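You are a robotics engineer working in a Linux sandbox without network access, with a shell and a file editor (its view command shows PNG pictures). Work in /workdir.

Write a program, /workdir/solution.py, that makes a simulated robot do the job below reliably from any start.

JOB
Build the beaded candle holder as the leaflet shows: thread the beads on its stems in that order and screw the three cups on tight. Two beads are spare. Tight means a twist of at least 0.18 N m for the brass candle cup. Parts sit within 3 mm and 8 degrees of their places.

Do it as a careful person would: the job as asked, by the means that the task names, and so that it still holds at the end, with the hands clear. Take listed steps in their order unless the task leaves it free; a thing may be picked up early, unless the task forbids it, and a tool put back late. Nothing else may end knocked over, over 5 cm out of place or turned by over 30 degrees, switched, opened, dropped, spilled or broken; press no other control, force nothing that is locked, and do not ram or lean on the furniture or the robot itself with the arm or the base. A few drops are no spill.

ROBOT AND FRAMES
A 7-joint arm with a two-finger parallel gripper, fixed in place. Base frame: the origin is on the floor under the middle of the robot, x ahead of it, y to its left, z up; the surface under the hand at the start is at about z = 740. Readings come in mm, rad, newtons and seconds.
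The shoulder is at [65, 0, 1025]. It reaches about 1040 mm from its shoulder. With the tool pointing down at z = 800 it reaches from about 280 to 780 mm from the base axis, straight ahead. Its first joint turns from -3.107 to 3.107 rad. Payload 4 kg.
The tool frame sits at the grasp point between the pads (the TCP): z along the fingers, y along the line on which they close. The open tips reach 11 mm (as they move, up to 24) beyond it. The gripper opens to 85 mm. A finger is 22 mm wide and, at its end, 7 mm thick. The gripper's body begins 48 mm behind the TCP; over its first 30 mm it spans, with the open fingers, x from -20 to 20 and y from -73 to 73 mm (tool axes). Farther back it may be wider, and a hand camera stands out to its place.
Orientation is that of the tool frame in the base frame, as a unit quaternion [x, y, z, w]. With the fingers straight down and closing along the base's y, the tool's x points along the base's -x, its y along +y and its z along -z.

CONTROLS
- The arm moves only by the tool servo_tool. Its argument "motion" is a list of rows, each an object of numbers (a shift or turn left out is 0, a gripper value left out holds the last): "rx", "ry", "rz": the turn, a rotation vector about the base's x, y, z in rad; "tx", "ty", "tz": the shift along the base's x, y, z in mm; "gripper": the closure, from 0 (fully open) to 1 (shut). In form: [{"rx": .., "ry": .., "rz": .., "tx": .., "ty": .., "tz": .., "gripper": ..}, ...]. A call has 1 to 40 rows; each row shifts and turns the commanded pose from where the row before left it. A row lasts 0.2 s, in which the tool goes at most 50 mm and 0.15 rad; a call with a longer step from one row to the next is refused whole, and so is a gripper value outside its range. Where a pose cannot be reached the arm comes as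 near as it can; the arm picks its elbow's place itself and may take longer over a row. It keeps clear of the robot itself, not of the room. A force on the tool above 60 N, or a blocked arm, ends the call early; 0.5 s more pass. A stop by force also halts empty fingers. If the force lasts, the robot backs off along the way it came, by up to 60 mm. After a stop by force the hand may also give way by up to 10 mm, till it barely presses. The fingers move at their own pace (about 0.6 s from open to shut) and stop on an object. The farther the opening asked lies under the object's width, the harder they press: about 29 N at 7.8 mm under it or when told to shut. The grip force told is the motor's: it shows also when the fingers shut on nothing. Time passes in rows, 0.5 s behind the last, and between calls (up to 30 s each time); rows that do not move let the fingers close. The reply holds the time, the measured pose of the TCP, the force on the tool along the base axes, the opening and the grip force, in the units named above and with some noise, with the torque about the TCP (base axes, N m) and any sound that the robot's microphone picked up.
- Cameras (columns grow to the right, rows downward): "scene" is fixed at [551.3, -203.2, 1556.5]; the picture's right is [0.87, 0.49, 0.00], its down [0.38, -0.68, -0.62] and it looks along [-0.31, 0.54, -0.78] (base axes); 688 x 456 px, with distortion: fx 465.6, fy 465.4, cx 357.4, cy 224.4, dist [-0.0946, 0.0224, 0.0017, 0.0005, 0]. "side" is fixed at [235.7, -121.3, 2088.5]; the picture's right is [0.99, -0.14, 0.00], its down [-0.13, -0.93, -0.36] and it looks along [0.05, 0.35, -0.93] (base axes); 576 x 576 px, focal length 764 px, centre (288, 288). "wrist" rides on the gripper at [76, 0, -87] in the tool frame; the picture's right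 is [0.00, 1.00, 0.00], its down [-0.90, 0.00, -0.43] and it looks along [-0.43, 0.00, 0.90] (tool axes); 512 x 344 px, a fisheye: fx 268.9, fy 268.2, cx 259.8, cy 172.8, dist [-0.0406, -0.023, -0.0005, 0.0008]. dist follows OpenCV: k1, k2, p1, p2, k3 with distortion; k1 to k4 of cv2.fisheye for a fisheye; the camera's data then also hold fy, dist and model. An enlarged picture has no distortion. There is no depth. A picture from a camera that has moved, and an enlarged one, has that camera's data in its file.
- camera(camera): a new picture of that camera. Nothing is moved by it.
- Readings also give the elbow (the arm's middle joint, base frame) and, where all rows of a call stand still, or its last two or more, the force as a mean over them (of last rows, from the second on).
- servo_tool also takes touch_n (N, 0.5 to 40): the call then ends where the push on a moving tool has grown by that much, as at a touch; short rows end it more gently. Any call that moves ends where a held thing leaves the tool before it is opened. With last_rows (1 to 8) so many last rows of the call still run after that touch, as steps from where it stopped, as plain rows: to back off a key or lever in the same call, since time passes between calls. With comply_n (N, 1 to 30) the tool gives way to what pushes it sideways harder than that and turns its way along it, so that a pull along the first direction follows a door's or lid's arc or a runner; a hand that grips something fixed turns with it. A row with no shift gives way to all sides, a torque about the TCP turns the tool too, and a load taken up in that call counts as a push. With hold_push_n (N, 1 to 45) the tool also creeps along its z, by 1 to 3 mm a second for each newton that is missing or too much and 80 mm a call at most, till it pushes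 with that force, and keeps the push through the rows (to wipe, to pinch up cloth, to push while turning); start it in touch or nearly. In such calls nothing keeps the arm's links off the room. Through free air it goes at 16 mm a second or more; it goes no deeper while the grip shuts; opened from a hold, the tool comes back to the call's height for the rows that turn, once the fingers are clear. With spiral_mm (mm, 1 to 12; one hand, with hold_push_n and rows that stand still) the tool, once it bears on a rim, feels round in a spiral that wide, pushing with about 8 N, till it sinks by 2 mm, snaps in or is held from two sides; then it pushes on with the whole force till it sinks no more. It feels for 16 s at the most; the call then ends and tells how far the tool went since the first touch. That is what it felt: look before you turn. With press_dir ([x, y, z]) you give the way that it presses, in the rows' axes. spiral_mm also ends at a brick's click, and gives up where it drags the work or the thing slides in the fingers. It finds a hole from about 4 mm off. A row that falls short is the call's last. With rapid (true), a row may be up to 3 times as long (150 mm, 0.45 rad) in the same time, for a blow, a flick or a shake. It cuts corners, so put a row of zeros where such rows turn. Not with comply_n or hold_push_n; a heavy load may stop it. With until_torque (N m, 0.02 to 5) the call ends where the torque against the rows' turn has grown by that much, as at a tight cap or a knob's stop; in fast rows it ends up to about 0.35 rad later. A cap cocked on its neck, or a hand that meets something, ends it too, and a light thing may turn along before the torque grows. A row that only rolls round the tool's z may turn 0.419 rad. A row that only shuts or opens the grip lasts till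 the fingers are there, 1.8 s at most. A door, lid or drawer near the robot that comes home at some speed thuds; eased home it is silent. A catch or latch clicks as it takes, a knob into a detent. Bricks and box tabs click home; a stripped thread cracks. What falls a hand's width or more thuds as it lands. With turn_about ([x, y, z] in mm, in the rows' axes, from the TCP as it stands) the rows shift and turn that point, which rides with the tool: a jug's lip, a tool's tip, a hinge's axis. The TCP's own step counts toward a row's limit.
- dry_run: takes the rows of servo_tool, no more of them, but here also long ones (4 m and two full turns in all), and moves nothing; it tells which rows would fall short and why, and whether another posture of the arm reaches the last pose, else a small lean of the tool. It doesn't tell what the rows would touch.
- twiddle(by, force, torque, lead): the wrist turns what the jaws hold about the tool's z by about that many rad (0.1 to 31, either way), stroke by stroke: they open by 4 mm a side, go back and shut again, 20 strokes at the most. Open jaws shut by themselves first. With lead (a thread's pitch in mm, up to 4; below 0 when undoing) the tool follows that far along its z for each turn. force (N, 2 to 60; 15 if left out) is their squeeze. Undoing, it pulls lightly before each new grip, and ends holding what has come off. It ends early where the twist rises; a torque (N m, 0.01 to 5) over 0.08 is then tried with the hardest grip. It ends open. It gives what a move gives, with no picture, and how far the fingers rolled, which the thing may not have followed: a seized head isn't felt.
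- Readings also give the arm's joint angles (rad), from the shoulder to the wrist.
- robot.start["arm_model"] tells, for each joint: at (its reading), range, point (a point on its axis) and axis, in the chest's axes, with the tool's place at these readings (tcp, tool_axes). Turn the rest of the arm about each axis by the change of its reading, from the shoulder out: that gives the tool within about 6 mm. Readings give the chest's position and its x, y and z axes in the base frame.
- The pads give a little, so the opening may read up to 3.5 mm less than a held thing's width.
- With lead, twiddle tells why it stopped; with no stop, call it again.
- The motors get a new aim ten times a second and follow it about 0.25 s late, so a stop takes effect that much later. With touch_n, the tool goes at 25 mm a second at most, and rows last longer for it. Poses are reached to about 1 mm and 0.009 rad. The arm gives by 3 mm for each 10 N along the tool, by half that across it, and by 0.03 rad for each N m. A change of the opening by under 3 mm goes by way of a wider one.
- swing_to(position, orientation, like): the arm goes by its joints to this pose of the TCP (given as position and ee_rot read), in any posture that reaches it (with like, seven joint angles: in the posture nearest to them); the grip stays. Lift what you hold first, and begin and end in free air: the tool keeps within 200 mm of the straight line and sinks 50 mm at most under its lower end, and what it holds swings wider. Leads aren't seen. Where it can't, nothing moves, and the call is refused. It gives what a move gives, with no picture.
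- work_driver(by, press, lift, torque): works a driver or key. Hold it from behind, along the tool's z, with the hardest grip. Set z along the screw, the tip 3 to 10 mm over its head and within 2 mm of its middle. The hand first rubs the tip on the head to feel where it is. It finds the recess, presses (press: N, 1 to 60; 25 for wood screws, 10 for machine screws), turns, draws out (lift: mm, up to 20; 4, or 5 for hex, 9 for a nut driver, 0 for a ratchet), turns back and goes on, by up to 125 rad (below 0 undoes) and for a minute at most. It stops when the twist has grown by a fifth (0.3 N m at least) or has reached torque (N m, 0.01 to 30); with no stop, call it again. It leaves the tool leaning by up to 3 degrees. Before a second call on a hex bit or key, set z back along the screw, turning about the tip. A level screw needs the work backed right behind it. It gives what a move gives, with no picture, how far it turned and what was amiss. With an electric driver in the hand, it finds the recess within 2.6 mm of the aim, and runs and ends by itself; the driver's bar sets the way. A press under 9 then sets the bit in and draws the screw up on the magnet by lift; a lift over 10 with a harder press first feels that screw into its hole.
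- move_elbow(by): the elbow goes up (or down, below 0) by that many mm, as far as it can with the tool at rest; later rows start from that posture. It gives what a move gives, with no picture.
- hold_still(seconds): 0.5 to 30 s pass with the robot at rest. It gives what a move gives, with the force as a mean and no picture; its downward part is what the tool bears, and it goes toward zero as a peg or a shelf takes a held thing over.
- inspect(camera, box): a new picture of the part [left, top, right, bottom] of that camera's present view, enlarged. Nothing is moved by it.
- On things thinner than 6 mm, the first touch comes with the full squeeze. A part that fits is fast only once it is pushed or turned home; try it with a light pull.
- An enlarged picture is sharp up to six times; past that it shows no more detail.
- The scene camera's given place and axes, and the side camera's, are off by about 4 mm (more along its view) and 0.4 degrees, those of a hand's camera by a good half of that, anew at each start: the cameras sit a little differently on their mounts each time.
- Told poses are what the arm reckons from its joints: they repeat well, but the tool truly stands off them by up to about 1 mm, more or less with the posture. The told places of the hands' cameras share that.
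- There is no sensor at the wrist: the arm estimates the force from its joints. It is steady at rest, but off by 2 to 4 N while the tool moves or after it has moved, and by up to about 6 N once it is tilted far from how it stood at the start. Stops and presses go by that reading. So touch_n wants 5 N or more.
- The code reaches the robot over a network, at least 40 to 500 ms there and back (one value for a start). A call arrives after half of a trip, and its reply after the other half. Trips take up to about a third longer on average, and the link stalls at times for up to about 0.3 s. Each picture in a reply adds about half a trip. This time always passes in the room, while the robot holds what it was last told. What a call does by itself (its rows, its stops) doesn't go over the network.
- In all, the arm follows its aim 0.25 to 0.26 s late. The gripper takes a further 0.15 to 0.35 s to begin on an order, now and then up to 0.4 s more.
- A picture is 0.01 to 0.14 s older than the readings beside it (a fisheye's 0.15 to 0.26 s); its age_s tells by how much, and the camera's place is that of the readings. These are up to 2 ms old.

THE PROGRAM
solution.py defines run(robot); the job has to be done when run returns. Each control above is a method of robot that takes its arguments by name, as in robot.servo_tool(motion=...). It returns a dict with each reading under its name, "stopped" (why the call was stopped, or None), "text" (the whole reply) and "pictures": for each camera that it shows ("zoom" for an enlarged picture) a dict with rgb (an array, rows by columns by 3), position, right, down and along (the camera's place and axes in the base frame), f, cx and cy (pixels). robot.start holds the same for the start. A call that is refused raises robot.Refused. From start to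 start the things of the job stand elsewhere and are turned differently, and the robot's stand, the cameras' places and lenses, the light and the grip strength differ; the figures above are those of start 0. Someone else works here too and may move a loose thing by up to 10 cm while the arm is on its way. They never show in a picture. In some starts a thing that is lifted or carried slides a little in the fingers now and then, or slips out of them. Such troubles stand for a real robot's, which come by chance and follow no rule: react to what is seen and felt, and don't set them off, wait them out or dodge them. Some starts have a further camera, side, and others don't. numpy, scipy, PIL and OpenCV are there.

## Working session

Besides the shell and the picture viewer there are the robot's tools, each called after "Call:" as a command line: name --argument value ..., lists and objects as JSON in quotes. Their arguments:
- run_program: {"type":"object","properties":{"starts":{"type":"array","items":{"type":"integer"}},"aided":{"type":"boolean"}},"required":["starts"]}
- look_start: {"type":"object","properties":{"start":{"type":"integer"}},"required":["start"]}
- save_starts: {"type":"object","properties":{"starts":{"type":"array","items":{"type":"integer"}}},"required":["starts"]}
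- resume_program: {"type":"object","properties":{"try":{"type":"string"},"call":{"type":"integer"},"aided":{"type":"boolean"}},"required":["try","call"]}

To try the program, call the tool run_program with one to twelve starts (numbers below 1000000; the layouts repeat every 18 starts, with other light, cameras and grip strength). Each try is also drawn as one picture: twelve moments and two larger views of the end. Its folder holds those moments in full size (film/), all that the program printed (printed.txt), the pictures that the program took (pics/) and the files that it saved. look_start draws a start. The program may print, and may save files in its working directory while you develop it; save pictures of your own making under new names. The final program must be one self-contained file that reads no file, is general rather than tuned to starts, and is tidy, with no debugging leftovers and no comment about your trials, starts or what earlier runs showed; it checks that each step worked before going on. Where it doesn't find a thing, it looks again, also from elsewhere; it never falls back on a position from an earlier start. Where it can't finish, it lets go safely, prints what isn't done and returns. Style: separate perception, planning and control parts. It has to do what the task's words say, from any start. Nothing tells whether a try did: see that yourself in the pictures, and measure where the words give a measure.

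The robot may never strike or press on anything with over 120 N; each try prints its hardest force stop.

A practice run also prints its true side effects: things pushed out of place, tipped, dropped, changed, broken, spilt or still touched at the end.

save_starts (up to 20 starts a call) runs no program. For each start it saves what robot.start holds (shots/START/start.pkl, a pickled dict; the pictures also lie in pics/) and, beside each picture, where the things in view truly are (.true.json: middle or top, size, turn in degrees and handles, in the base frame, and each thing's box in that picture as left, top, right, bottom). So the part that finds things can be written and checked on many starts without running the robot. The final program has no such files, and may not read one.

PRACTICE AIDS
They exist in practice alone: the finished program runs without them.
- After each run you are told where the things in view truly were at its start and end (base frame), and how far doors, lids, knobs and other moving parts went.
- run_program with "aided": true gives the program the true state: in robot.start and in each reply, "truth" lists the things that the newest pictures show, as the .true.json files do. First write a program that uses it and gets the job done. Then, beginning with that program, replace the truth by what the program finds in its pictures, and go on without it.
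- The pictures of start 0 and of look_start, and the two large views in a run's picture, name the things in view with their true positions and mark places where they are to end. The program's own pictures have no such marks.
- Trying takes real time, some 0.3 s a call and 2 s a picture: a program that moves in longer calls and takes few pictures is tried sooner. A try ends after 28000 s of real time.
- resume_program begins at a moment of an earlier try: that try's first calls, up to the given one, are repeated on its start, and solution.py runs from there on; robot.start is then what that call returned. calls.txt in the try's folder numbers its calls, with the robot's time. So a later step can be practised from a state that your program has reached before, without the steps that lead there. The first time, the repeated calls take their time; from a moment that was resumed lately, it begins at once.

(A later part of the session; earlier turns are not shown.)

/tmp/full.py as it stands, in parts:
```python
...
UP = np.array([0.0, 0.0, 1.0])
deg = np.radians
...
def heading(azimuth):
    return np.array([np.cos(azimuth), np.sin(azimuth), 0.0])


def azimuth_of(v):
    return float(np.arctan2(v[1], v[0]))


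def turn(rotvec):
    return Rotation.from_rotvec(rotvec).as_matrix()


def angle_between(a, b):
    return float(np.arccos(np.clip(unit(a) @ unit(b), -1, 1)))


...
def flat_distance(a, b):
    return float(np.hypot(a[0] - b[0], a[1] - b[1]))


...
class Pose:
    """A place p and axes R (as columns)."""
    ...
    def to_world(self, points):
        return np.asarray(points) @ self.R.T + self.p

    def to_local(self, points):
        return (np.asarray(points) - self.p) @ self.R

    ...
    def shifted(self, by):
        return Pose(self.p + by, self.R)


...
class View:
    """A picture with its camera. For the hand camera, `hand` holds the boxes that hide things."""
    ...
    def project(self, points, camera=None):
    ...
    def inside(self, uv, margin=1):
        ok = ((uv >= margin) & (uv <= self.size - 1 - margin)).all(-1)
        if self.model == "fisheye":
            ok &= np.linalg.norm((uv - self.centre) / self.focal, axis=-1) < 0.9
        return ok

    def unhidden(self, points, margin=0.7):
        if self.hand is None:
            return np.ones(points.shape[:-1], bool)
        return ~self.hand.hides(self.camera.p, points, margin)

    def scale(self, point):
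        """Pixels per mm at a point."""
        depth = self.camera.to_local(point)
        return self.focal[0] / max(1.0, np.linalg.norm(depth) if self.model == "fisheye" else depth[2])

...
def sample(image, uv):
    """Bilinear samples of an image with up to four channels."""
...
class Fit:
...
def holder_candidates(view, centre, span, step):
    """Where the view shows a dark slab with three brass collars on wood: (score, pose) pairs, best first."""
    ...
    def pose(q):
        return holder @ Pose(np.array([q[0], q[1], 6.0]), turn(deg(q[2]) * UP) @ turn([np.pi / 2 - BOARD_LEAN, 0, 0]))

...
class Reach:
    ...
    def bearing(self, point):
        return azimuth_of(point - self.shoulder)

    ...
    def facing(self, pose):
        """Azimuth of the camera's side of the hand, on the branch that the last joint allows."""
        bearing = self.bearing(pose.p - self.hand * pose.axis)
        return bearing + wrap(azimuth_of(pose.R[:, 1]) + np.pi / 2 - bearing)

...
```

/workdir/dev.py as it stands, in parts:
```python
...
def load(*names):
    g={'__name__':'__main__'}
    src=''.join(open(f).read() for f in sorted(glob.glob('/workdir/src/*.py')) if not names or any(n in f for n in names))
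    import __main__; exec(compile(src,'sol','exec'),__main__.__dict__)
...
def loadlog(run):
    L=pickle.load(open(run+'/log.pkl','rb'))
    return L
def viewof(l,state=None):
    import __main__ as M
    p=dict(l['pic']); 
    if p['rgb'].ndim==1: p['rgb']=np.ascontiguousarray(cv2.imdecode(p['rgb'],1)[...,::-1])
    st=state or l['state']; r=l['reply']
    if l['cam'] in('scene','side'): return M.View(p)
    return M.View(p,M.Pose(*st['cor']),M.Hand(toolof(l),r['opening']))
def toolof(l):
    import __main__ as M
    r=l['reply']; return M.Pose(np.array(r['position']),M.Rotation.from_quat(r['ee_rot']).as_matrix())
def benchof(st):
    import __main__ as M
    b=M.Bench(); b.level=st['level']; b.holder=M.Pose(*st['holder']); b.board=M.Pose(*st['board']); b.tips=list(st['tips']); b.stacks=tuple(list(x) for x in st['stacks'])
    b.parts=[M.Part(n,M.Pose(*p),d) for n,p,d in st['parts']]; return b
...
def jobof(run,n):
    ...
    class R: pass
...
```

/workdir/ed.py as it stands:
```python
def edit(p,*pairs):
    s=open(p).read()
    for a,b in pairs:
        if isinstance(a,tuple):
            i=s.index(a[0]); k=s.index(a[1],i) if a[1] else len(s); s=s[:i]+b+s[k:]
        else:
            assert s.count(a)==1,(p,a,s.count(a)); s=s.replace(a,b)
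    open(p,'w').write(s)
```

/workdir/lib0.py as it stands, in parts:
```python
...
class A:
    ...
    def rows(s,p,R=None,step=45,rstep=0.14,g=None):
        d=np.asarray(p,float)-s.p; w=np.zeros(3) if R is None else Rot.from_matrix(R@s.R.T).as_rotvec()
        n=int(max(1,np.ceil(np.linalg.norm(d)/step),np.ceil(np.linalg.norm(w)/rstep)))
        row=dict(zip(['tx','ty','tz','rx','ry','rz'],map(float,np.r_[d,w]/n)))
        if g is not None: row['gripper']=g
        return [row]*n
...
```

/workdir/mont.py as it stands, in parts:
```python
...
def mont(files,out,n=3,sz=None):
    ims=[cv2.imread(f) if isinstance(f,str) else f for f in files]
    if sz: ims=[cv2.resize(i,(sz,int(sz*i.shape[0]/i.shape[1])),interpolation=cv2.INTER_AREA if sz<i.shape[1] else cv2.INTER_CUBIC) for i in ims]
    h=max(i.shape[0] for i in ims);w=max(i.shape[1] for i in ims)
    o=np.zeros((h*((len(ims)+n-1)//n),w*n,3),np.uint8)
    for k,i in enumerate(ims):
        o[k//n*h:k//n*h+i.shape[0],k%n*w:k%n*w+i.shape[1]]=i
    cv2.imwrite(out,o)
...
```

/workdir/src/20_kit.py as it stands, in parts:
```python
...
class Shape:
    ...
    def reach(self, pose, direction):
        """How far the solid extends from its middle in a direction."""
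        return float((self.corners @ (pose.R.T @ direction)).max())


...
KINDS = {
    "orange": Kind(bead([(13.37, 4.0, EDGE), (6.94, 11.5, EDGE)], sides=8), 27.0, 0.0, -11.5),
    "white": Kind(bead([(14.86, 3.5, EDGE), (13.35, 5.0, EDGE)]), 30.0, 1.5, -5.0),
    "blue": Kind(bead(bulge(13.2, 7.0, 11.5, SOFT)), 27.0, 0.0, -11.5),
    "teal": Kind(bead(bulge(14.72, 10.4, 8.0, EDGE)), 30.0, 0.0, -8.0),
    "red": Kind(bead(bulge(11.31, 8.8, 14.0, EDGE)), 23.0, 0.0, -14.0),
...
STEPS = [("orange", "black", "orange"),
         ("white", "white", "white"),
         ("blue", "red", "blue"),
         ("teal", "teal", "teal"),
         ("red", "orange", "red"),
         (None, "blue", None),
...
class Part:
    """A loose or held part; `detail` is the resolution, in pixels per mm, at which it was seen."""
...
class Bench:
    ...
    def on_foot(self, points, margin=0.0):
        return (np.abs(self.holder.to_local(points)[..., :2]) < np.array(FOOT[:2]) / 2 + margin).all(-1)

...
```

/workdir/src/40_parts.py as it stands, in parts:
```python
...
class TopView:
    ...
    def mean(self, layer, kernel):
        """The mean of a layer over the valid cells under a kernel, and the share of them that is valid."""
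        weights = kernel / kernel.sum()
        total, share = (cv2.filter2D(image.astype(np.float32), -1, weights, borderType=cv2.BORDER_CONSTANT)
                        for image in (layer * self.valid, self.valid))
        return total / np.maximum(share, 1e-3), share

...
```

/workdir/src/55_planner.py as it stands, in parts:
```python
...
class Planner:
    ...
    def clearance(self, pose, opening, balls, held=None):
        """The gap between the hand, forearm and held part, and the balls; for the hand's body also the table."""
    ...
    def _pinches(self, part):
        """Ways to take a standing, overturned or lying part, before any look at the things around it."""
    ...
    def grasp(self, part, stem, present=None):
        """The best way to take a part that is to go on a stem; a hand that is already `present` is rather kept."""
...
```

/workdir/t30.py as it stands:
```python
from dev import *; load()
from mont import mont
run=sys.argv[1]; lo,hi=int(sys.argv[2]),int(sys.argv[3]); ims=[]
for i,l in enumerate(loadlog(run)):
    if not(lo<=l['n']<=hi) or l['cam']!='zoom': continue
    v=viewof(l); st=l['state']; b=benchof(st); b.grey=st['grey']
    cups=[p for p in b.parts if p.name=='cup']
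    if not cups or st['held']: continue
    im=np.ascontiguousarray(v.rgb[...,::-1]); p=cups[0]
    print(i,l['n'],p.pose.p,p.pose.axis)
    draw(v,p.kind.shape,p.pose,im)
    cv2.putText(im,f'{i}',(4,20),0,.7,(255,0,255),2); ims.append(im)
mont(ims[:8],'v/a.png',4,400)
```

```bash
cd /workdir && python3 t30.py runs/047_start22 92 170; cat mont.py
```

```text
39 100 [164.12 599.5  760.5 ] [0. 0. 1.]
44 116 [164.12 599.5  760.5 ] [0. 0. 1.]
49 133 [164.12 599.5  760.5 ] [0. 0. 1.]
51 137 [164.12 599.5  760.5 ] [0. 0. 1.]
53 141 [164.12 599.5  760.5 ] [0. 0. 1.]
55 153 [164.12 599.5  760.5 ] [0. 0. 1.]
57 156 [164.12 599.5  760.5 ] [0. 0. 1.]
import sys,cv2,numpy as np
def mont(files,out,n=3,sz=None):
    ims=[cv2.imread(f) if isinstance(f,str) else f for f in files]
    if sz: ims=[cv2.resize(i,(sz,int(sz*i.shape[0]/i.shape[1])),interpolation=cv2.INTER_AREA if sz<i.shape[1] else cv2.INTER_CUBIC) for i in ims]
    h=max(i.shape[0] for i in ims);w=max(i.shape[1] for i in ims)
    o=np.zeros((h*((len(ims)+n-1)//n),w*n,3),np.uint8)
    for k,i in enumerate(ims):
        o[k//n*h:k//n*h+i.shape[0],k%n*w:k%n*w+i.shape[1]]=i
    cv2.imwrite(out,o)
if __name__=='__main__':
    mont(sys.argv[4:],sys.argv[1],int(sys.argv[2]),int(sys.argv[3]) or None)
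```

View /workdir/v/a.png

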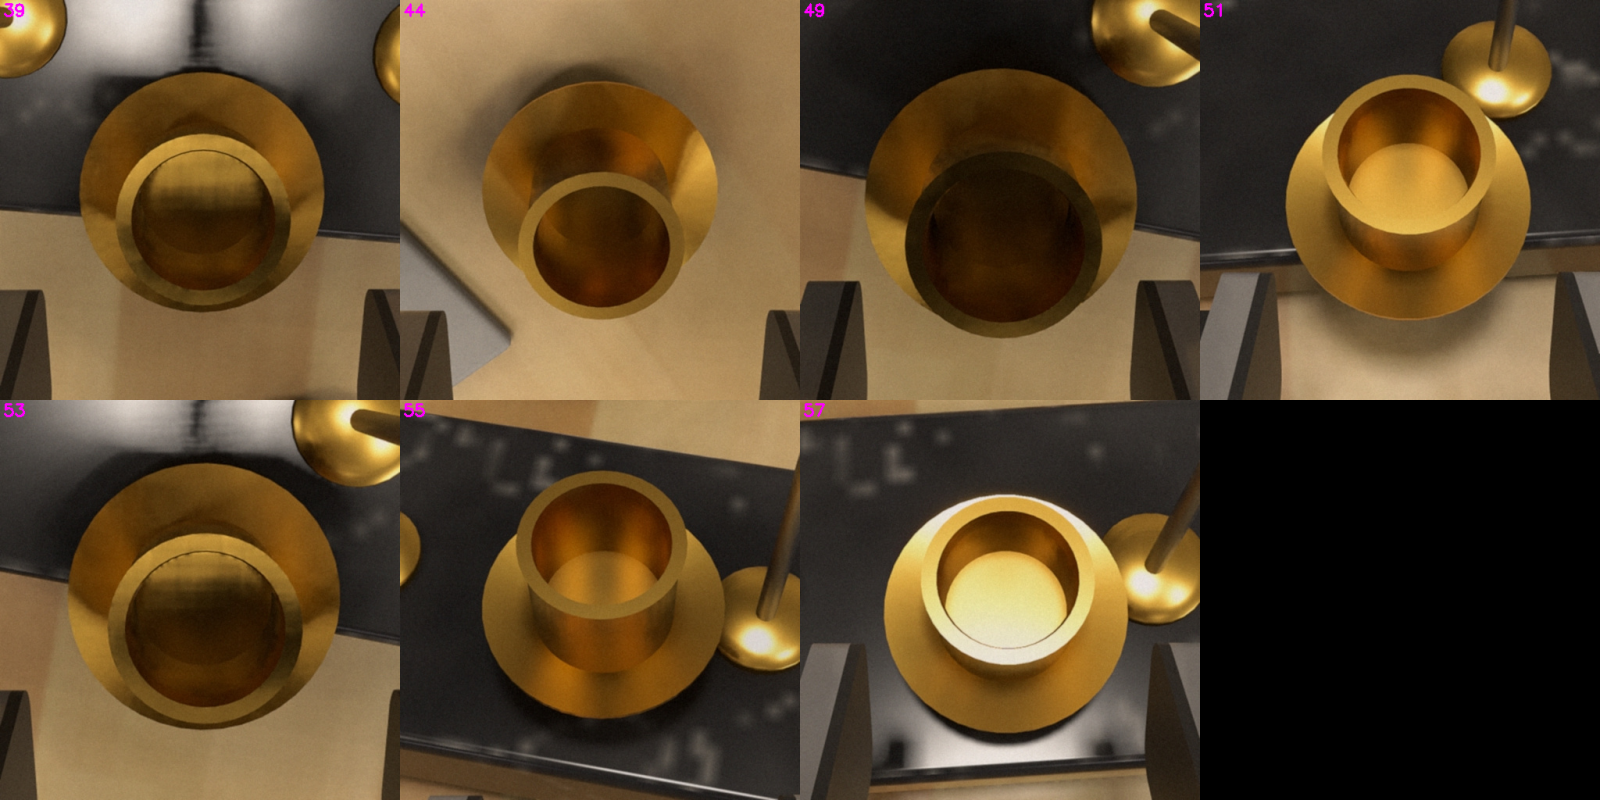

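```bash
cd /workdir && cat > t40.py <<'E'
from dev import *; load()
from mont import mont
run='runs/047_start22'; L=loadlog(run); ims=[]
for i in (51,55,57,39):
    l=L[i]; v=viewof(l); b=benchof(l['state']); im=np.ascontiguousarray(v.rgb[...,::-1])
    for h,col in((20,(0,0,255)),(26,(0,255,0)),(0,(255,0,0))):
        for y in(-37.5,37.5):
            P=b.holder.to_world(np.array([[x,y,h] for x in np.arange(-120,121,3.)]))
            for u in v.project(P): cv2.circle(im,(int(u[0]),int(u[1])),1,col,-1)
    for t in b.tips:
        for h,col in((26,(0,255,0)),(30,(255,0,255))):
            for a in np.arange(0,6.3,.2):
                u=v.project(np.r_[t[:2],740+h]+11*heading(a)); cv2.circle(im,(int(u[0]),int(u[1])),1,col,-1)
    ims.append(im)
mont(ims,'v/a.png',2,700)
E
python3 t40.py
```

```text
(no output)
```

View /workdir/v/a.png

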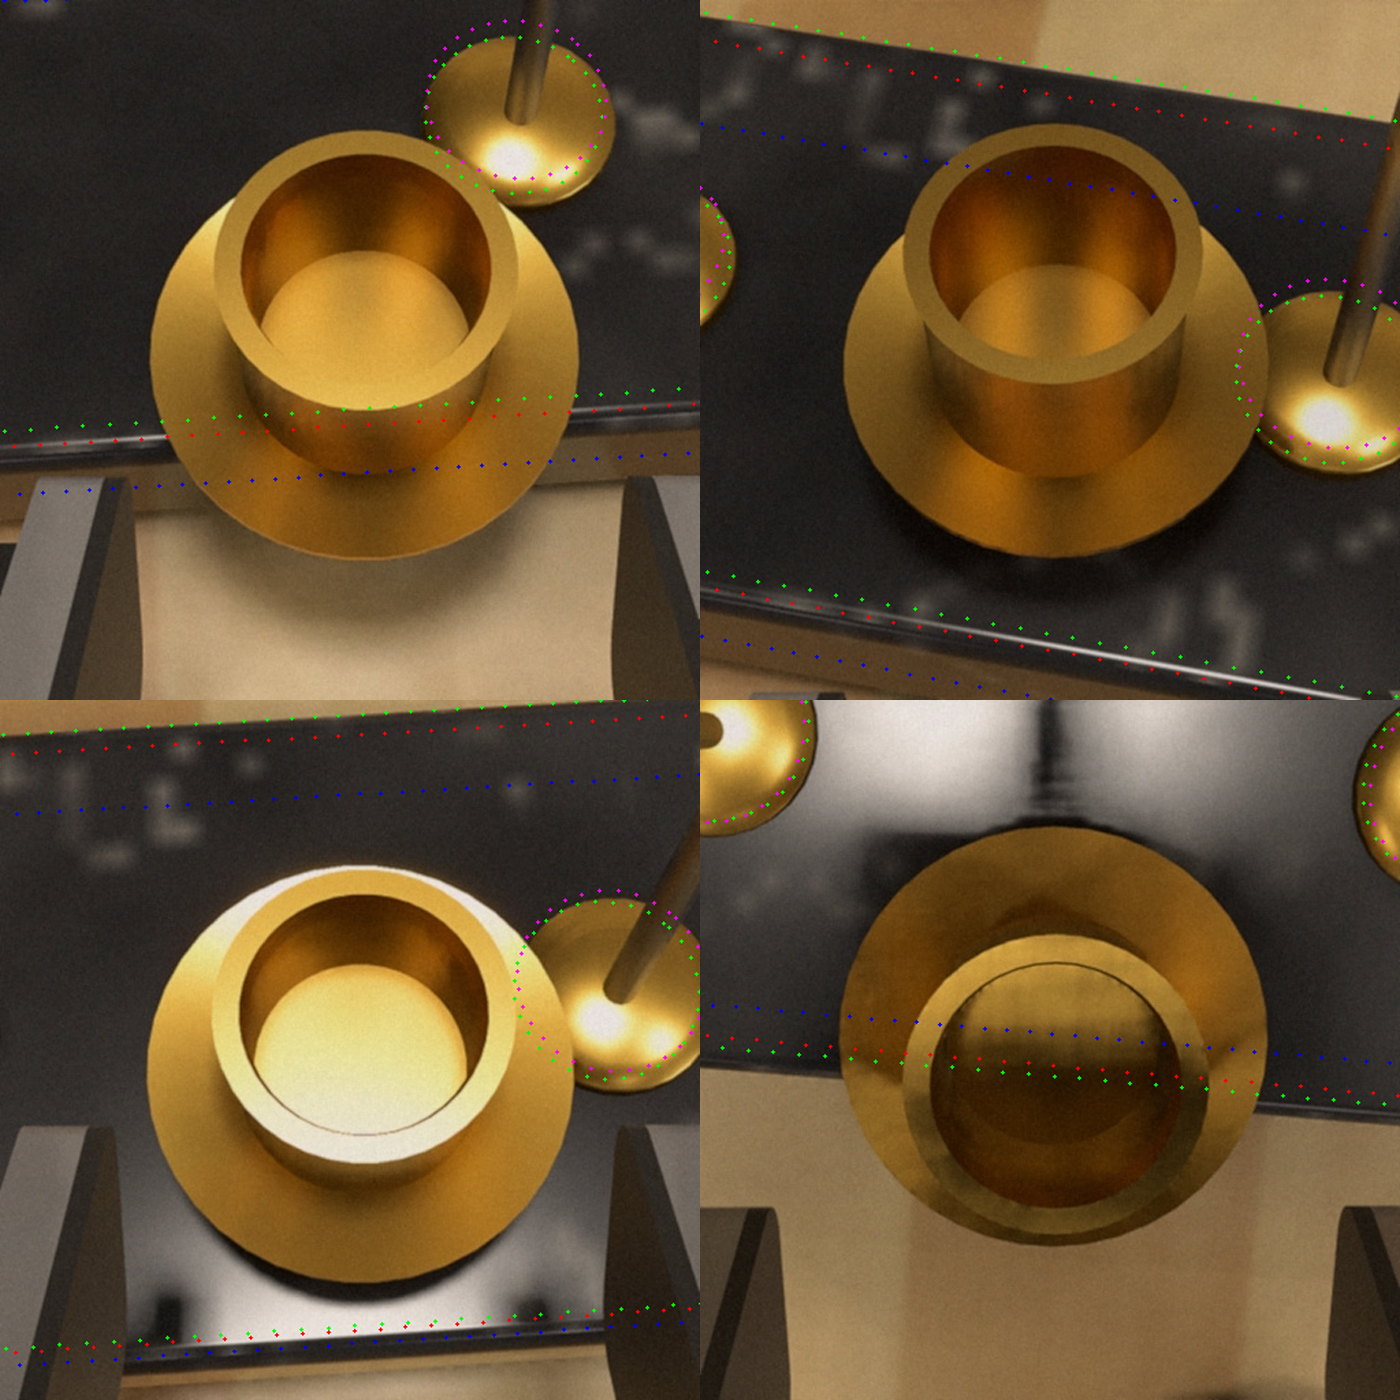

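```bash
cd /workdir && cat > t41.py <<'E'
from dev import *; load()
from mont import mont
ims=[]
for run in ('runs/047_start22','runs/047_start25','runs/047_start19'):
  L=loadlog(run); k=0
  for i,l in enumerate(L):
    st=l['state']
    if l['cam']!='wrist' or not st or not st['holder'] or np.linalg.norm(st['cor'][0])==0: continue
    v=viewof(l); b=benchof(st)
    C=b.holder.to_world(np.array([[x,y,26] for x in(-120,120) for y in(-40,40)]))
    if not v.inside(v.project(C),10).all() or v.scale(b.holder.p)<.95 or not v.unhidden(C).all(): continue
    uv=v.project(C); lo=np.maximum(uv.min(0)-20,0).astype(int); hi=(uv.max(0)+20).astype(int); s=3
    im=cv2.resize(np.ascontiguousarray(v.rgb[lo[1]:hi[1],lo[0]:hi[0],::-1]),None,fx=s,fy=s,interpolation=cv2.INTER_CUBIC)
    for h,col in((26,(0,255,0)),(0,(255,0,0))):
        P=[[x,y,h] for x in np.arange(-120,121,8.) for y in(-40,40)]+[[x,y,h] for x in(-120,120) for y in np.arange(-40,41,8.)]
        for u in v.project(b.holder.to_world(np.array(P))): cv2.circle(im,tuple(((u-lo+.5)*s-.5).astype(int).tolist()),1,col,-1)
    ims.append(im); k+=1
    if k>=2: break
mont(ims[:4],'v/a.png',2)
E
python3 t41.py; ls t*.py | tr '\n' ' '; grep -l holder_candidates t*.py
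```

```text
t1.py t10.py t11.py t12.py t13.py t14.py t15.py t16.py t17.py t18.py t19.py t2.py t20.py t21.py t22.py t23.py t24.py t25.py t26.py t3.py t30.py t31.py t32.py t4.py t40.py t41.py t5.py t6.py t7.py t8.py t9.py tri.py t5.py
```

View /workdir/v/a.png

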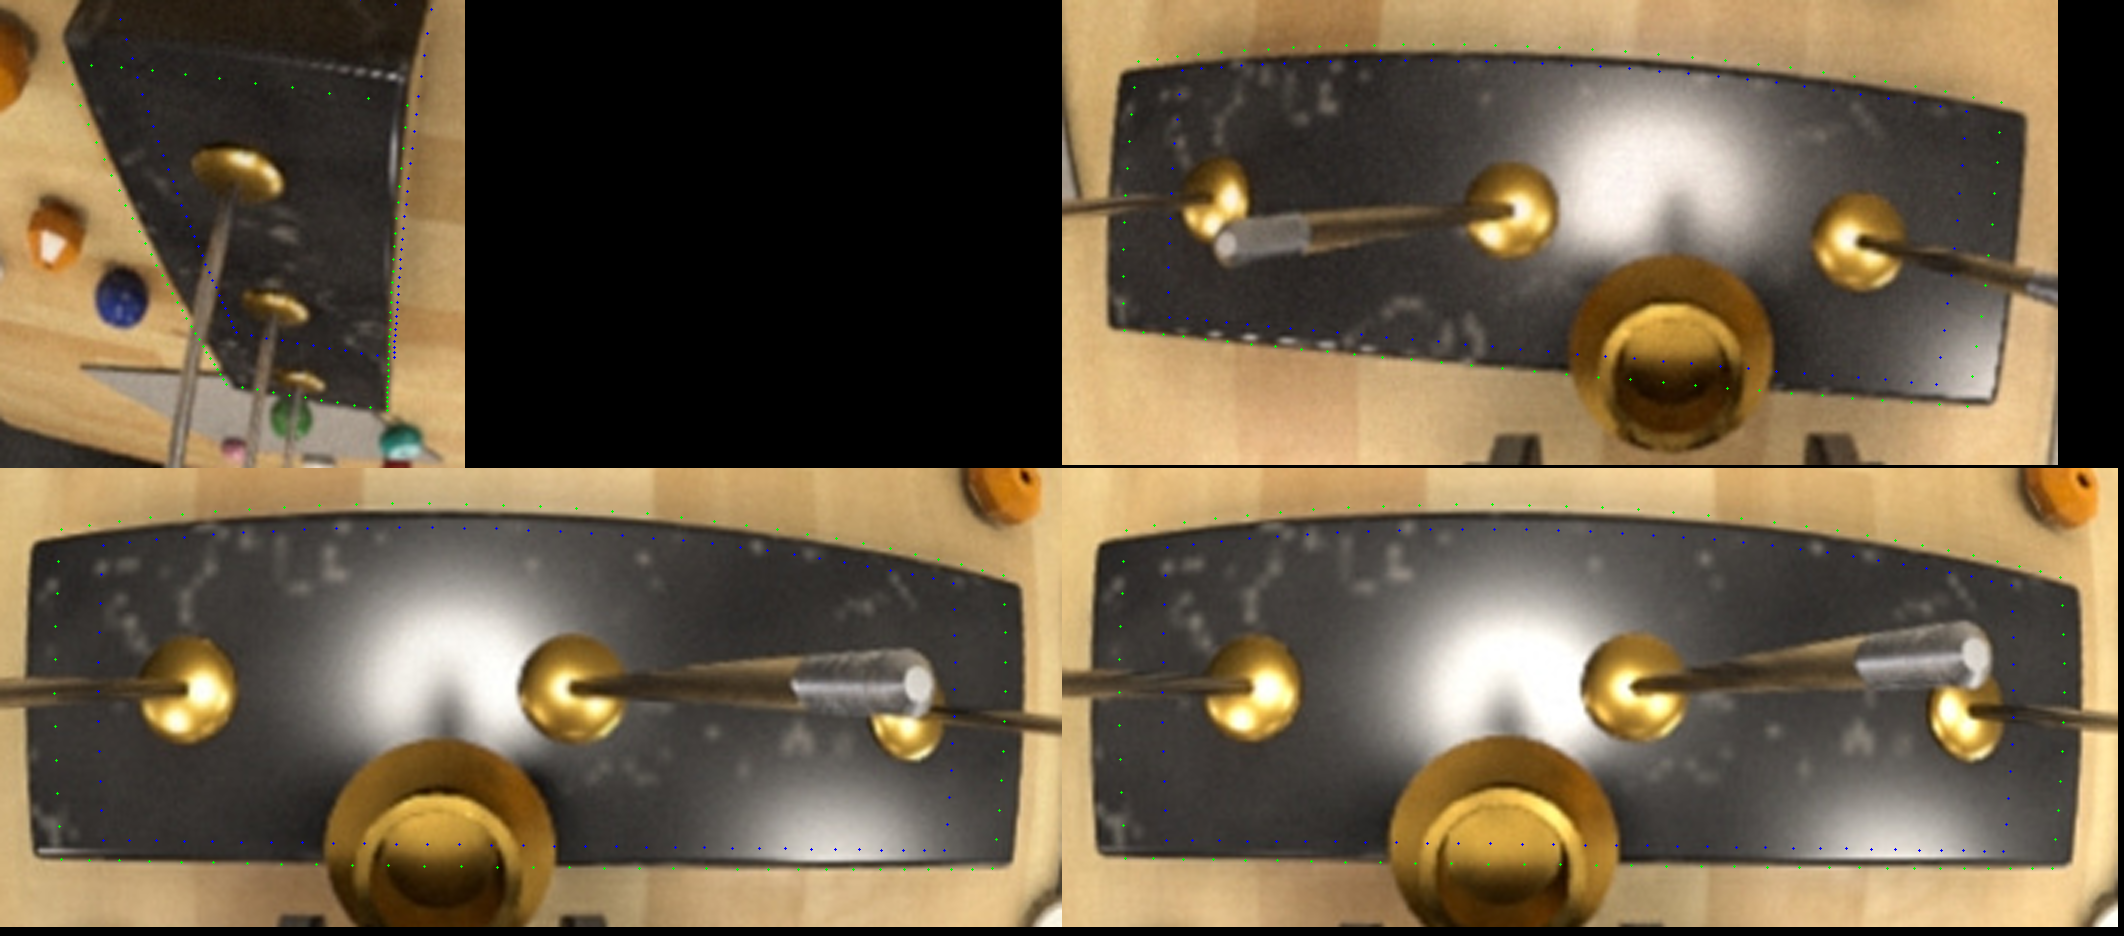

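```bash
cd /workdir && cat > t42.py <<'E'
from dev import *; load()
V=[]
for run in ('runs/047_start22','runs/047_start25','runs/047_start19','runs/047_start24'):
  L=loadlog(run)
  for i,l in enumerate(L[:70]):
    st=l['state']
    if l['cam']!='wrist' or not st or not st['holder'] or np.linalg.norm(st['cor'][0])==0 or l['n']<25: continue
    v=viewof(l); b=benchof(st)
    if v.scale(b.holder.p)<.7: continue
    g=cv2.GaussianBlur(np.log(v.rgb[...,0].astype(np.float32)+10),(0,0),.6)
    V.append((v,b.holder,g))
print(len(V))
def score(Lh,Wh,h):
    tot=0;n=0
    for v,H,g in V:
        e=H.to_local(v.camera.p)
        for ax,sg in itertools.product((0,1),(-1,1)):
            half=(Lh,Wh)[ax]
            if e[ax]*sg>half-10: continue
            t=np.linspace(-.85,.85,25)*(Wh,Lh)[ax]
            P=np.zeros((25,3)); P[:,ax]=sg*half; P[:,1-ax]=t; P[:,2]=h
            d=np.zeros(3); d[ax]=sg*.8
            a,c=v.project(H.to_world(P-d)),v.project(H.to_world(P+d)); ok=v.inside(a,3)&v.unhidden(H.to_world(P),3)
            tot+=np.clip(sample(g,c)-sample(g,a),0,2)[ok].sum(); 
    return tot
for h in(20,22,24,25,26,28):
    r=minimize(lambda q:-score(q[0],q[1],h),[127,39],method='Nelder-Mead',options=dict(initial_simplex=[[127,39],[129,39],[127,40]],xatol=.05,fatol=1))
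    print(h,2*r.x,-r.fun)
E
python3 t42.py; cat t5.py; grep -n "FOOT" src/*.py | cut -c1-170
```

```text
67
20 [263.21  80.77] 1061.7127685546875
22 [260.69  79.47] 1182.07763671875
24 [258.24  77.86] 1224.084228515625
25 [257.06  77.08] 1199.44970703125
26 [255.84  76.28] 1141.8525390625
28 [253.38  75.45] 980.0244140625
from dev import *; load()
from mont import mont
ims=[];out={}
for i in range(18):
    s=pickle.load(open(f'shots/{i}/start.pkl','rb')); t=time.time()
    v=View(s['pictures']['scene']); c=holder_candidates(v,np.zeros(2),900,6); H=Pose(np.r_[c[0][1].p[:2],740],c[0][1].R); t1=time.time()
    V=[v]
    if i in (3,4,6,16): V+=[View(l['pic']) for l in pickle.load(open(f'runs/007_start{i}/log.pkl','rb'))][2:3]
    b,m=find_board(V,H); print(i,H.p,[round(x[0],2) for x in c],H.to_local(b.p),round(np.degrees(azimuth_of(H.R.T@b.R[:,0])),1),round(m,2),round(t1-t,1),round(time.time()-t1,1))
    g=grid(np.arange(-250,250.,2),np.arange(350,-50,-2.)); ims.append(sample(v.rgb,v.project(b.to_world(g)))[...,::-1]); out[i]=(H,b)
mont(ims,'v/a.png',6); pickle.dump(out,open('base.pkl','wb'))
src/20_kit.py:122:FOOT = (240.0, 75.0, 20.0)
src/20_kit.py:186:        return (np.abs(self.holder.to_local(points)[..., :2]) < np.array(FOOT[:2]) / 2 + margin).all(-1)
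src/20_kit.py:224:        foot = grid(np.linspace(-1, 1, 25) * (FOOT[0] / 2 - 5), np.linspace(-1, 1, 8) * (FOOT[1] / 2 - 5), FOOT[2] - 6)
src/35_fixtures.py:25:    cells = grid(centre[0] + offsets, centre[1] + offsets, TABLE + FOOT[2] - 3)
src/35_fixtures.py:38:        beyond = np.maximum(along - FOOT[0] / 2, across - FOOT[1] / 2)
src/40_parts.py:30:        foot = bench.on_foot(self.at_height(self.cells, FOOT[2]), 3) | bench.on_foot(self.at_height(self.cells, 0), 3)
src/40_parts.py:103:                place = self.at_height(cell, (FOOT[2] if self.bench.on_foot(cell) else 1.5) + shape.height / 2)
src/40_parts.py:212:    floor = bench.level + (FOOT[2] if bench.on_foot(part.pose.p) else 0.0)
```

```bash
cd /workdir && nproc && cat > t43.py <<'E'
from dev import *; load()
import multiprocessing as mp, __main__ as M
def one(run):
    L=loadlog(run); H=[Pose(*l['state']['holder']) for l in L if l['state'] and l['state']['holder'] and l['state']['parts']]
    if not H: return ''
    H=H[0]; room=View(viewof(L[0]).__dict__ and dict(L[0]['pic'],rgb=viewof(L[0]).rgb)); w=[l for l in L if l['cam']=='wrist'][0]; v=viewof(w); out=run[5:]
    for F in((240.,75.,20.),(256.,77.,26.)):
        M.FOOT=F
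        c=holder_candidates(room,np.zeros(2),900,6); k=[i for i,x in enumerate(c) if flat_distance(x[1].p,H.p)<30]
        out+=' | room %s %s'%(k,[round(x[0],2) for x in c])+(' e%.0f'%flat_distance(c[k[0]][1].p,H.p) if k else '')
        b=azimuth_of(toolof(w).p-[65,0,0]); c=holder_candidates(v,np.array([65,0,0])+heading(b)*600,420,3); k=[i for i,x in enumerate(c) if flat_distance(x[1].p,H.p)<30]
        out+=' wrist %s %s'%(k,[round(x[0],2) for x in c[:2]])+(' e%.1f a%.1f'%(flat_distance(c[k[0]][1].p,H.p),np.degrees(angle_between(c[k[0]][1].R[:,0],H.R[:,0]))) if k else '')
    return out
runs=sorted(glob.glob('runs/033_*')+glob.glob('runs/036_*')+glob.glob('runs/045_*'))
with mp.Pool(4) as p:
    for o in p.imap(one,runs): print(o)
E
OMP_NUM_THREADS=1 python3 t43.py
```

```text
2
033_start45 | room [0] [0.74, 0.52, 0.46] e7 wrist [0] [0.63, 0.54] e1.9 a0.0 | room [0] [0.8, 0.51, 0.46] e7 wrist [0] [0.71, 0.51] e1.3 a0.0
033_start54 | room [0] [0.81, 0.56, 0.5] e11 wrist [1] [0.53, 0.5] e3.9 a0.0 | room [0] [0.84, 0.54, 0.47] e16 wrist [0] [0.61, 0.49] e3.9 a0.0
033_start55 | room [0] [0.79, 0.55, 0.55] e17 wrist [1] [0.49, 0.48] e3.1 a0.0 | room [0] [0.85, 0.53, 0.51] e9 wrist [0] [0.57, 0.45] e3.1 a0.0
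033_start61 | room [0] [0.71, 0.61, 0.56] e17 wrist [0] [0.85, 0.48] e1.4 a0.1 | room [0] [0.77, 0.57, 0.56] e6 wrist [0] [0.91, 0.47] e3.2 a0.1
033_start62 | room [0] [0.8, 0.53, 0.47] e6 wrist [0] [0.64, 0.55] e0.4 a0.0 | room [0] [0.87, 0.49, 0.47] e10 wrist [0] [0.73, 0.52] e0.4 a0.0
033_start64 | room [0] [0.72, 0.57, 0.46] e10 wrist [0] [0.66, 0.55] e0.5 a0.1 | room [0] [0.79, 0.55, 0.45] e3 wrist [0] [0.73, 0.52] e0.5 a0.1
033_start66 | room [0] [0.78, 0.52, 0.5] e6 wrist [1] [0.49, 0.49] e1.5 a0.0 | room [0] [0.85, 0.51, 0.51] e2 wrist [0] [0.57, 0.46] e1.5 a0.0
033_start67 | room [0] [0.82, 0.48, 0.45] e2 wrist [0] [0.64, 0.55] e1.0 a0.0 | room [0] [0.87, 0.47, 0.47] e8 wrist [0] [0.73, 0.52] e1.0 a0.0
033_start70 | room [0] [0.84, 0.52, 0.5] e3 wrist [0] [0.51, 0.5] e3.7 a0.1 | room [0] [0.9, 0.5, 0.48] e9 wrist [0] [0.6, 0.47] e3.7 a0.1
033_start71 | room [0] [0.72, 0.52, 0.48] e7 wrist [1] [0.53, 0.51] e4.4 a0.1 | room [0] [0.81, 0.5, 0.47] e6 wrist [0] [0.59, 0.49] e4.4 a0.1
036_start101 | room [0] [0.81, 0.52, 0.5] e2 wrist [1] [0.51, 0.49] e5.7 a0.1 | room [0] [0.88, 0.48, 0.48] e7 wrist [0] [0.59, 0.48] e8.5 a0.1
036_start104 | room [0] [0.67, 0.64, 0.5] e12 wrist [1] [0.55, 0.51] e5.9 a0.0 | room [0] [0.76, 0.63, 0.49] e11 wrist [0] [0.6, 0.52] e5.3 a0.0
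036_start74 | room [0] [0.78, 0.54, 0.47] e4 wrist [0] [0.49, 0.45] e2.0 a0.0 | room [0] [0.85, 0.52, 0.47] e12 wrist [0] [0.58, 0.45] e3.7 a0.0
036_start75 | room [0] [0.74, 0.52, 0.5] e10 wrist [0] [0.7, 0.54] e2.5 a0.0 | room [0] [0.72, 0.5, 0.47] e4 wrist [0] [0.75, 0.51] e2.5 a0.0
036_start76 | room [0] [0.83, 0.56, 0.49] e5 wrist [0] [0.81, 0.47] e4.1 a0.3 | room [0] [0.88, 0.53, 0.47] e7 wrist [0] [0.89, 0.45] e1.3 a0.3
036_start77 | room [0] [0.68, 0.53, 0.52] e20 wrist [0] [0.52, 0.46] e5.6 a0.0 | room [0] [0.76, 0.55, 0.5] e16 wrist [0] [0.62, 0.44] e5.6 a0.0
036_start78 | room [0] [0.72, 0.59, 0.57] e9 wrist [0] [0.5, 0.46] e0.6 a0.1 | room [0] [0.8, 0.58, 0.56] e1 wrist [0] [0.59, 0.47] e3.5 a0.1
036_start83 | room [0] [0.82, 0.5, 0.46] e11 wrist [0] [0.51, 0.48] e3.9 a0.1 | room [0] [0.89, 0.47, 0.46] e16 wrist [0] [0.6, 0.44] e3.9 a0.1
036_start86 | room [0] [0.67, 0.61, 0.48] e16 wrist [1] [0.54, 0.53] e4.7 a0.0 | room [0] [0.73, 0.59, 0.5] e11 wrist [0] [0.62, 0.51] e4.7 a0.0
036_start87 | room [0] [0.63, 0.53, 0.5] e10 wrist [1] [0.52, 0.5] e1.6 a0.1 | room [0] [0.68, 0.54, 0.48] e8 wrist [0] [0.59, 0.48] e1.6 a0.1
045_start108 | room [0] [0.75, 0.6, 0.55] e14 wrist [0] [0.53, 0.51] e4.8 a0.0 | room [0] [0.82, 0.62, 0.55] e11 wrist [0] [0.62, 0.47] e4.8 a0.0
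045_start109 | room [0] [0.74, 0.54, 0.47] e4 wrist [0] [0.51, 0.5] e2.2 a0.0 | room [0] [0.83, 0.5, 0.47] e3 wrist [0] [0.59, 0.46] e2.2 a0.0
045_start110 | room [0] [0.77, 0.66, 0.66] e16 wrist [0] [0.51, 0.48] e2.6 a0.0 | room [0] [0.83, 0.66, 0.65] e4 wrist [0] [0.59, 0.47] e5.4 a0.0
045_start111 | room [0] [0.74, 0.58, 0.53] e17 wrist [0] [0.73, 0.54] e2.3 a0.1 | room [0] [0.82, 0.59, 0.51] e12 wrist [0] [0.79, 0.5] e3.8 a0.1
045_start112 | room [0] [0.78, 0.55, 0.54] e6 wrist [0] [0.81, 0.49] e4.0 a0.0 | room [0] [0.85, 0.52, 0.5] e8 wrist [0] [0.87, 0.46] e7.0 a0.0
045_start113 | room [0] [0.7, 0.59, 0.53] e18 wrist [] [0.52, 0.49] | room [0] [0.8, 0.58, 0.5] e9 wrist [0] [0.58, 0.48] e2.6 a0.1
045_start114 | room [0] [0.73, 0.62, 0.56] e6 wrist [0] [0.54, 0.46] e3.1 a0.1 | room [0] [0.81, 0.61, 0.55] e13 wrist [0] [0.61, 0.46] e3.1 a0.1
045_start115 | room [0] [0.72, 0.55, 0.53] e6 wrist [0] [0.83, 0.47] e1.0 a0.0 | room [0] [0.82, 0.53, 0.5] e11 wrist [0] [0.9, 0.46] e2.9 a0.0
045_start116 | room [0] [0.82, 0.62, 0.59] e16 wrist [0] [0.67, 0.54] e2.9 a0.0 | room [0] [0.86, 0.61, 0.59] e8 wrist [0] [0.75, 0.52] e2.9 a0.0
045_start117 | room [0] [0.72, 0.58, 0.5] e11 wrist [0] [0.65, 0.55] e3.0 a0.0 | room [0] [0.76, 0.56, 0.48] e5 wrist [0] [0.74, 0.53] e3.0 a0.0
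```

```bash
cd /workdir && cp -r src src_v2 && python3 - <<'E'
from ed import edit
edit('src/20_kit.py',("FOOT = (240.0, 75.0, 20.0)","FOOT = (256.0, 77.0, 26.0)"))
E
cat > t44.py <<'E'
from dev import *; load()
def case(run,near,lean):
    for l in loadlog(run):
        st=l['state']
        if not st: continue
        for n,p,d in st['parts']:
            if n=='cup' and d==5 and flat_distance(p[0],near)<3: 
                j,l=jobof(run,l['n']); return j,[q for q in j.bench.parts if q.name=='cup' and flat_distance(q.pose.p,near)<3][0]
for run,near in(('runs/047_start22',[408.5,522.8]),('runs/047_start25',[356.7,503]),('runs/047_start19',[532.2,381])):
    j,part=case(run,near,0); b=j.bench; P=j.planner
    if part.pose.p[2]>775: part.pose=Pose(np.r_[part.pose.p[:2],785],part.pose.R)
    print(run,b.holder.to_local(part.pose.p),b.holder.R.T@part.pose.axis,'bearing rel',np.degrees(P.reach.bearing(part.pose.p)-azimuth_of(b.holder.R[:,1])))
    balls=b.balls(without=part); rows=[]
    for g in P._pinches(part):
        way=[g.pose.shifted(-k*g.pose.axis) for k in(0,12,25,50)]
        rows.append([min(P.clearance(p,g.width+s,balls) for p in way) for s in(10,5)]+[np.degrees(angle_between(g.pose.axis,-UP)),np.degrees(P.reach.facing(g.pose)-P.reach.bearing(part.pose.p)),g.cost])
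    print(np.array(sorted(rows,reverse=True)[:6]))
E
python3 t44.py
```

```text
runs/047_start22 [-30.75  -9.96  45.  ] [0. 0. 1.] bearing rel 11.382025295215533
[[   0.16    2.66   50.    -15.      4.47]
 [   0.16    2.66   43.    -15.      3.88]
 [  -0.04   -0.04   10.    -75.      2.33]
 [  -0.88   -0.88    6.    -90.      2.3 ]
 [  -1.02   -1.02    6.    -75.      2.  ]
 [  -1.07   -1.07   10.   -105.      2.93]]
runs/047_start25 [ -4.01 -62.39  20.4 ] [ 0.    0.94 -0.34] bearing rel 14.421897382198454
[[ -5.04  -5.05  20.   -14.46   3.35]
 [ -5.66  -5.67  40.   -14.46   3.62]
 [ -6.12  -6.12   0.   -14.46   0.29]
 [ -6.32  -6.38  48.   -14.46   4.29]
 [ -6.91  -7.33  20.   -22.46   2.34]
 [ -7.02  -7.53  40.   -22.46   3.78]]Traceback (most recent call last):
  File "/workdir/t44.py", line 10, in <module>
    j,part=case(run,near,0); b=j.bench; P=j.planner
    ^^^^^^
TypeError: cannot unpack non-iterable NoneType object
```

```bash
cd /workdir && for r in runs/0{27,28,29,30,31,32,33,36,45}_start*; do [ -f $r/log.txt ] && echo "$r: $(grep -c '^==' $r/log.txt) | $(grep 'TROUBLE\|CANNOT\|STUCK' $r/log.txt | sed 's/  TROUBLE //' | cut -c1-60 | sort | uniq -c | tr -s ' ' | tr '\n' ';')"; done 2>/dev/null
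```

```text
runs/027_start26: 0 | 
runs/028_start26: 1 |  1 CANNOT GO ON the cup part does not go on its stem; 1 stopped in row 9: the force on the tool passed its limit at ; 3 the arm fell short; 10 there is no room to put the part down;
runs/029_start26: 2 | 
runs/030_start21: 19 |  1 the stem missed the hole of the cup part; 1 the stem missed the hole of the red part; 3 the stem missed the hole of the white part;
runs/030_start29: 18 |  1 CANNOT GO ON the cup part does not go on its stem; 1 stopped in row 7: the held thing left the tool; the commande; 1 stopped in row 9: the held thing left the tool; the commande; 4 the arm fell short; 1 the cup part is no longer where it was; 1 the cup part is not clearly seen; 1 the stem missed the hole of the blue part; 1 the stem missed the hole of the white part; 4 the stem's tip is not clearly seen; 1 the teal part is no longer where it was; 1 there is no free way;
runs/030_start32: 19 |  1 the stem missed the hole of the cup part; 1 there is no free way;
runs/031_start29: 2 | 
runs/032_start38: 19 |  1 the stem's tip is not clearly seen;
runs/032_start40: 19 |  1 the stem missed the hole of the black part; 1 the white part is no longer where it was;
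runs/032_start41: 19 |  1 the stem missed the hole of the white part; 1 the white part is not clearly seen in the fingers;
runs/032_start42: 19 |  1 the orange part is no longer where it was; 1 the stem's tip is not clearly seen; 1 the white part is no longer where it was;
runs/032_start45: 14 |  1 CANNOT GO ON no red part is in sight and within reach; 1 no red part is in sight and within reach; 1 the white part is no longer where it was; 1 the white part is not clearly seen; 1 the white part is not clearly seen in the fingers;
runs/032_start51: 19 | 
runs/033_start45: 19 |  1 the fingers missed the white part; 1 the white part is no longer where it was;
runs/033_start54: 19 | 
runs/033_start55: 19 | 
runs/033_start61: 19 | 
runs/033_start62: 19 |  1 the red part is no longer where it was;
runs/033_start64: 19 | 
runs/033_start66: 19 | 
runs/033_start67: 19 | 
runs/033_start70: 19 |  1 stopped in row 8: the held thing left the tool; the commande;
runs/033_start71: 19 |  2 the blue part keeps sliding in the fingers; 1 the fingers missed the white part; 1 the white part is no longer where it was;
runs/036_start101: 19 |  1 the fingers missed the red part; 1 the red part is no longer where it was;
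runs/036_start104: 19 | 
runs/036_start74: 19 | 
runs/036_start75: 19 | 
runs/036_start76: 19 |  1 the stem missed the hole of the cup part; 1 the stem missed the hole of the white part; 1 the white part is no longer where it was;
runs/036_start77: 19 | 
runs/036_start78: 19 |  1 the white part is no longer where it was;
runs/036_start83: 19 |  1 the fingers missed the teal part; 1 the teal part is no longer where it was;
runs/036_start86: 4 |  1 STUCK 11.441341300577005; 1 CANNOT GO ON the white part hangs high on its stem; 1 the stem missed the hole of the white part; 3 the stem's tip is not clearly seen;
runs/036_start87: 19 | 
runs/045_start108: 19 | 
runs/045_start109: 19 | 
runs/045_start110: 19 | 
runs/045_start111: 19 |  1 the black part is no longer where it was; 1 the white part has slipped out;
runs/045_start112: 19 |  1 the orange part is no longer where it was; 1 the white part is no longer where it was;
runs/045_start113: 19 |  1 the stem missed the hole of the red part;
runs/045_start114: 19 |  1 the teal part is no longer where it was; 1 the white part is no longer where it was;
runs/045_start115: 19 | 
runs/045_start116: 19 |  1 CANNOT GO ON the cup part does not go on its stem; 1 stopped in row 8: the held thing left the tool; the commande; 13 the cup part is not clearly seen; 1 the white part is no longer where it was;
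runs/045_start117: 19 | 
```

```bash
cd /workdir && cat > t45.py <<'E'
# coverage of grasps for parts dropped on or beside the foot
from dev import *; load()
import multiprocessing as mp, collections
runs=sorted(glob.glob('runs/045_*'))
J=[jobof(r,60)[0] for r in runs]
order=[(s[k],k) for s in STEPS for k in (0,2,1) if s[k]]
def make(seed):
    rng=np.random.default_rng(seed); j=J[seed%len(J)]; b=j.bench
    n=rng.integers(16,19) if seed%2 else rng.integers(0,16)
    b.stacks=([],[],[])
    for name,k in order[:n]: b.stacks[k].append(name)
    name,stem=order[n]; sh=KINDS[name].shape
    lean=rng.choice([0,0,52,112]) if name=='cup' else 0 if name=='white' and rng.random()<.8 else rng.choice([0,90])
    R=turn(heading(rng.uniform(0,6.3))*deg(lean)); onfoot=rng.random()<.5
    for _ in range(999):
        xy=rng.uniform([-170,-85],[170,85]); p=b.holder.to_world(np.r_[xy,0]); pose=Pose(p+UP*(sh.reach(Pose(p,R),-UP)+26*onfoot),R)
        C=b.holder.to_local(pose.to_world(sh.corners))
        if onfoot:
            if not b.on_foot(p,-3): continue
            if any((np.hypot(C[:,0]-x,C[:,1])<(15 if b.stacks[i] else 12)).any() or np.hypot(xy[0]-x,xy[1])<15 for i,x in enumerate((-85,0,85))): continue
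        else:
            d=np.maximum(np.abs(C[:,0])-128,np.abs(C[:,1])-38.5)[C[:,2]<26].min()
            if not 0<d<(3 if seed%4<2 else 20): continue
        break
    part=Part(name,pose); b.parts=[part]; return j,part,stem,lean,onfoot
def one(seed):
    j,part,stem,lean,onfoot=make(seed); t=time.time(); g=j.planner.grasp(part,stem)
    return ('cup' if part.name=='cup' else 'bead',int(lean),bool(onfoot)),g is not None,seed,j.bench.holder.to_local(part.pose.p),time.time()-t
if __name__=='__main__':
    with mp.Pool(2) as p: R=p.map(one,range(int(sys.argv[1])))
    D=collections.defaultdict(list)
    for r in R: D[r[0]].append(r)
    for k in sorted(D): print(k,sum(r[1] for r in D[k]),'/',len(D[k]),[(r[2],*r[3][:2].astype(int).tolist()) for r in D[k] if not r[1]][:9])
    print('time',np.mean([r[4] for r in R]),max(r[4] for r in R))
E
OMP_NUM_THREADS=1 python3 t45.py 500
```

```text
('bead', 0, False) 44 / 67 [(2, 77, -53), (24, -142, -5), (36, 14, -54), (48, -140, -4), (88, -63, -49), (132, 140, 13), (162, 30, -49), (168, -13, 53), (176, 108, -54)]
('bead', 0, True) 33 / 61 [(8, -37, -10), (18, 21, 24), (20, -17, 23), (22, 52, -6), (26, 16, 22), (32, -60, 31), (34, 51, -2), (44, -55, 30), (70, 47, 15)]
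('bead', 90, False) 29 / 65 [(4, -142, 18), (28, -53, -47), (40, 0, -52), (52, -82, 53), (96, -90, 53), (124, 59, 51), (140, -138, -14), (148, 22, -52), (204, -100, -50)]
('bead', 90, True) 19 / 57 [(0, 14, -34), (6, 45, 29), (16, -51, 20), (46, -108, 23), (64, 18, 32), (66, 42, -4), (80, 32, 14), (82, -120, 3), (92, 62, -29)]
('cup', 0, False) 52 / 57 [(83, -85, 65), (347, -105, 69), (349, 95, 62), (393, -99, 63), (397, -108, 64)]
('cup', 0, True) 26 / 58 [(19, 40, -11), (53, 43, -4), (73, -34, -17), (85, -42, -20), (113, 37, -6), (127, -124, 9), (139, -57, 29), (157, -50, 34), (161, 41, 16)]
('cup', 52, False) 12 / 34 [(45, 142, 57), (69, 145, 54), (97, -153, -25), (99, 160, 19), (115, 119, 64), (121, -91, -62), (145, 62, -64), (193, -99, 62), (225, -75, -63)]
('cup', 52, True) 9 / 32 [(1, 119, 15), (15, 41, 20), (37, 44, -17), (39, -39, 18), (43, -53, -33), (59, -45, -13), (63, -42, -27), (95, -40, -15), (105, -40, -25)]
('cup', 112, False) 18 / 39 [(5, -77, 64), (17, -81, 61), (21, 133, 51), (101, 153, -7), (117, 67, -61), (163, -61, -70), (183, 83, 61), (197, -75, 64), (215, 27, 63)]
('cup', 112, True) 5 / 30 [(51, -49, 10), (77, -56, -30), (93, 27, -31), (133, 52, -22), (137, 42, -5), (153, 121, -20), (159, -26, -30), (191, -41, 1), (201, 31, 31)]
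time 0.4248961033821106 1.074312686920166
```

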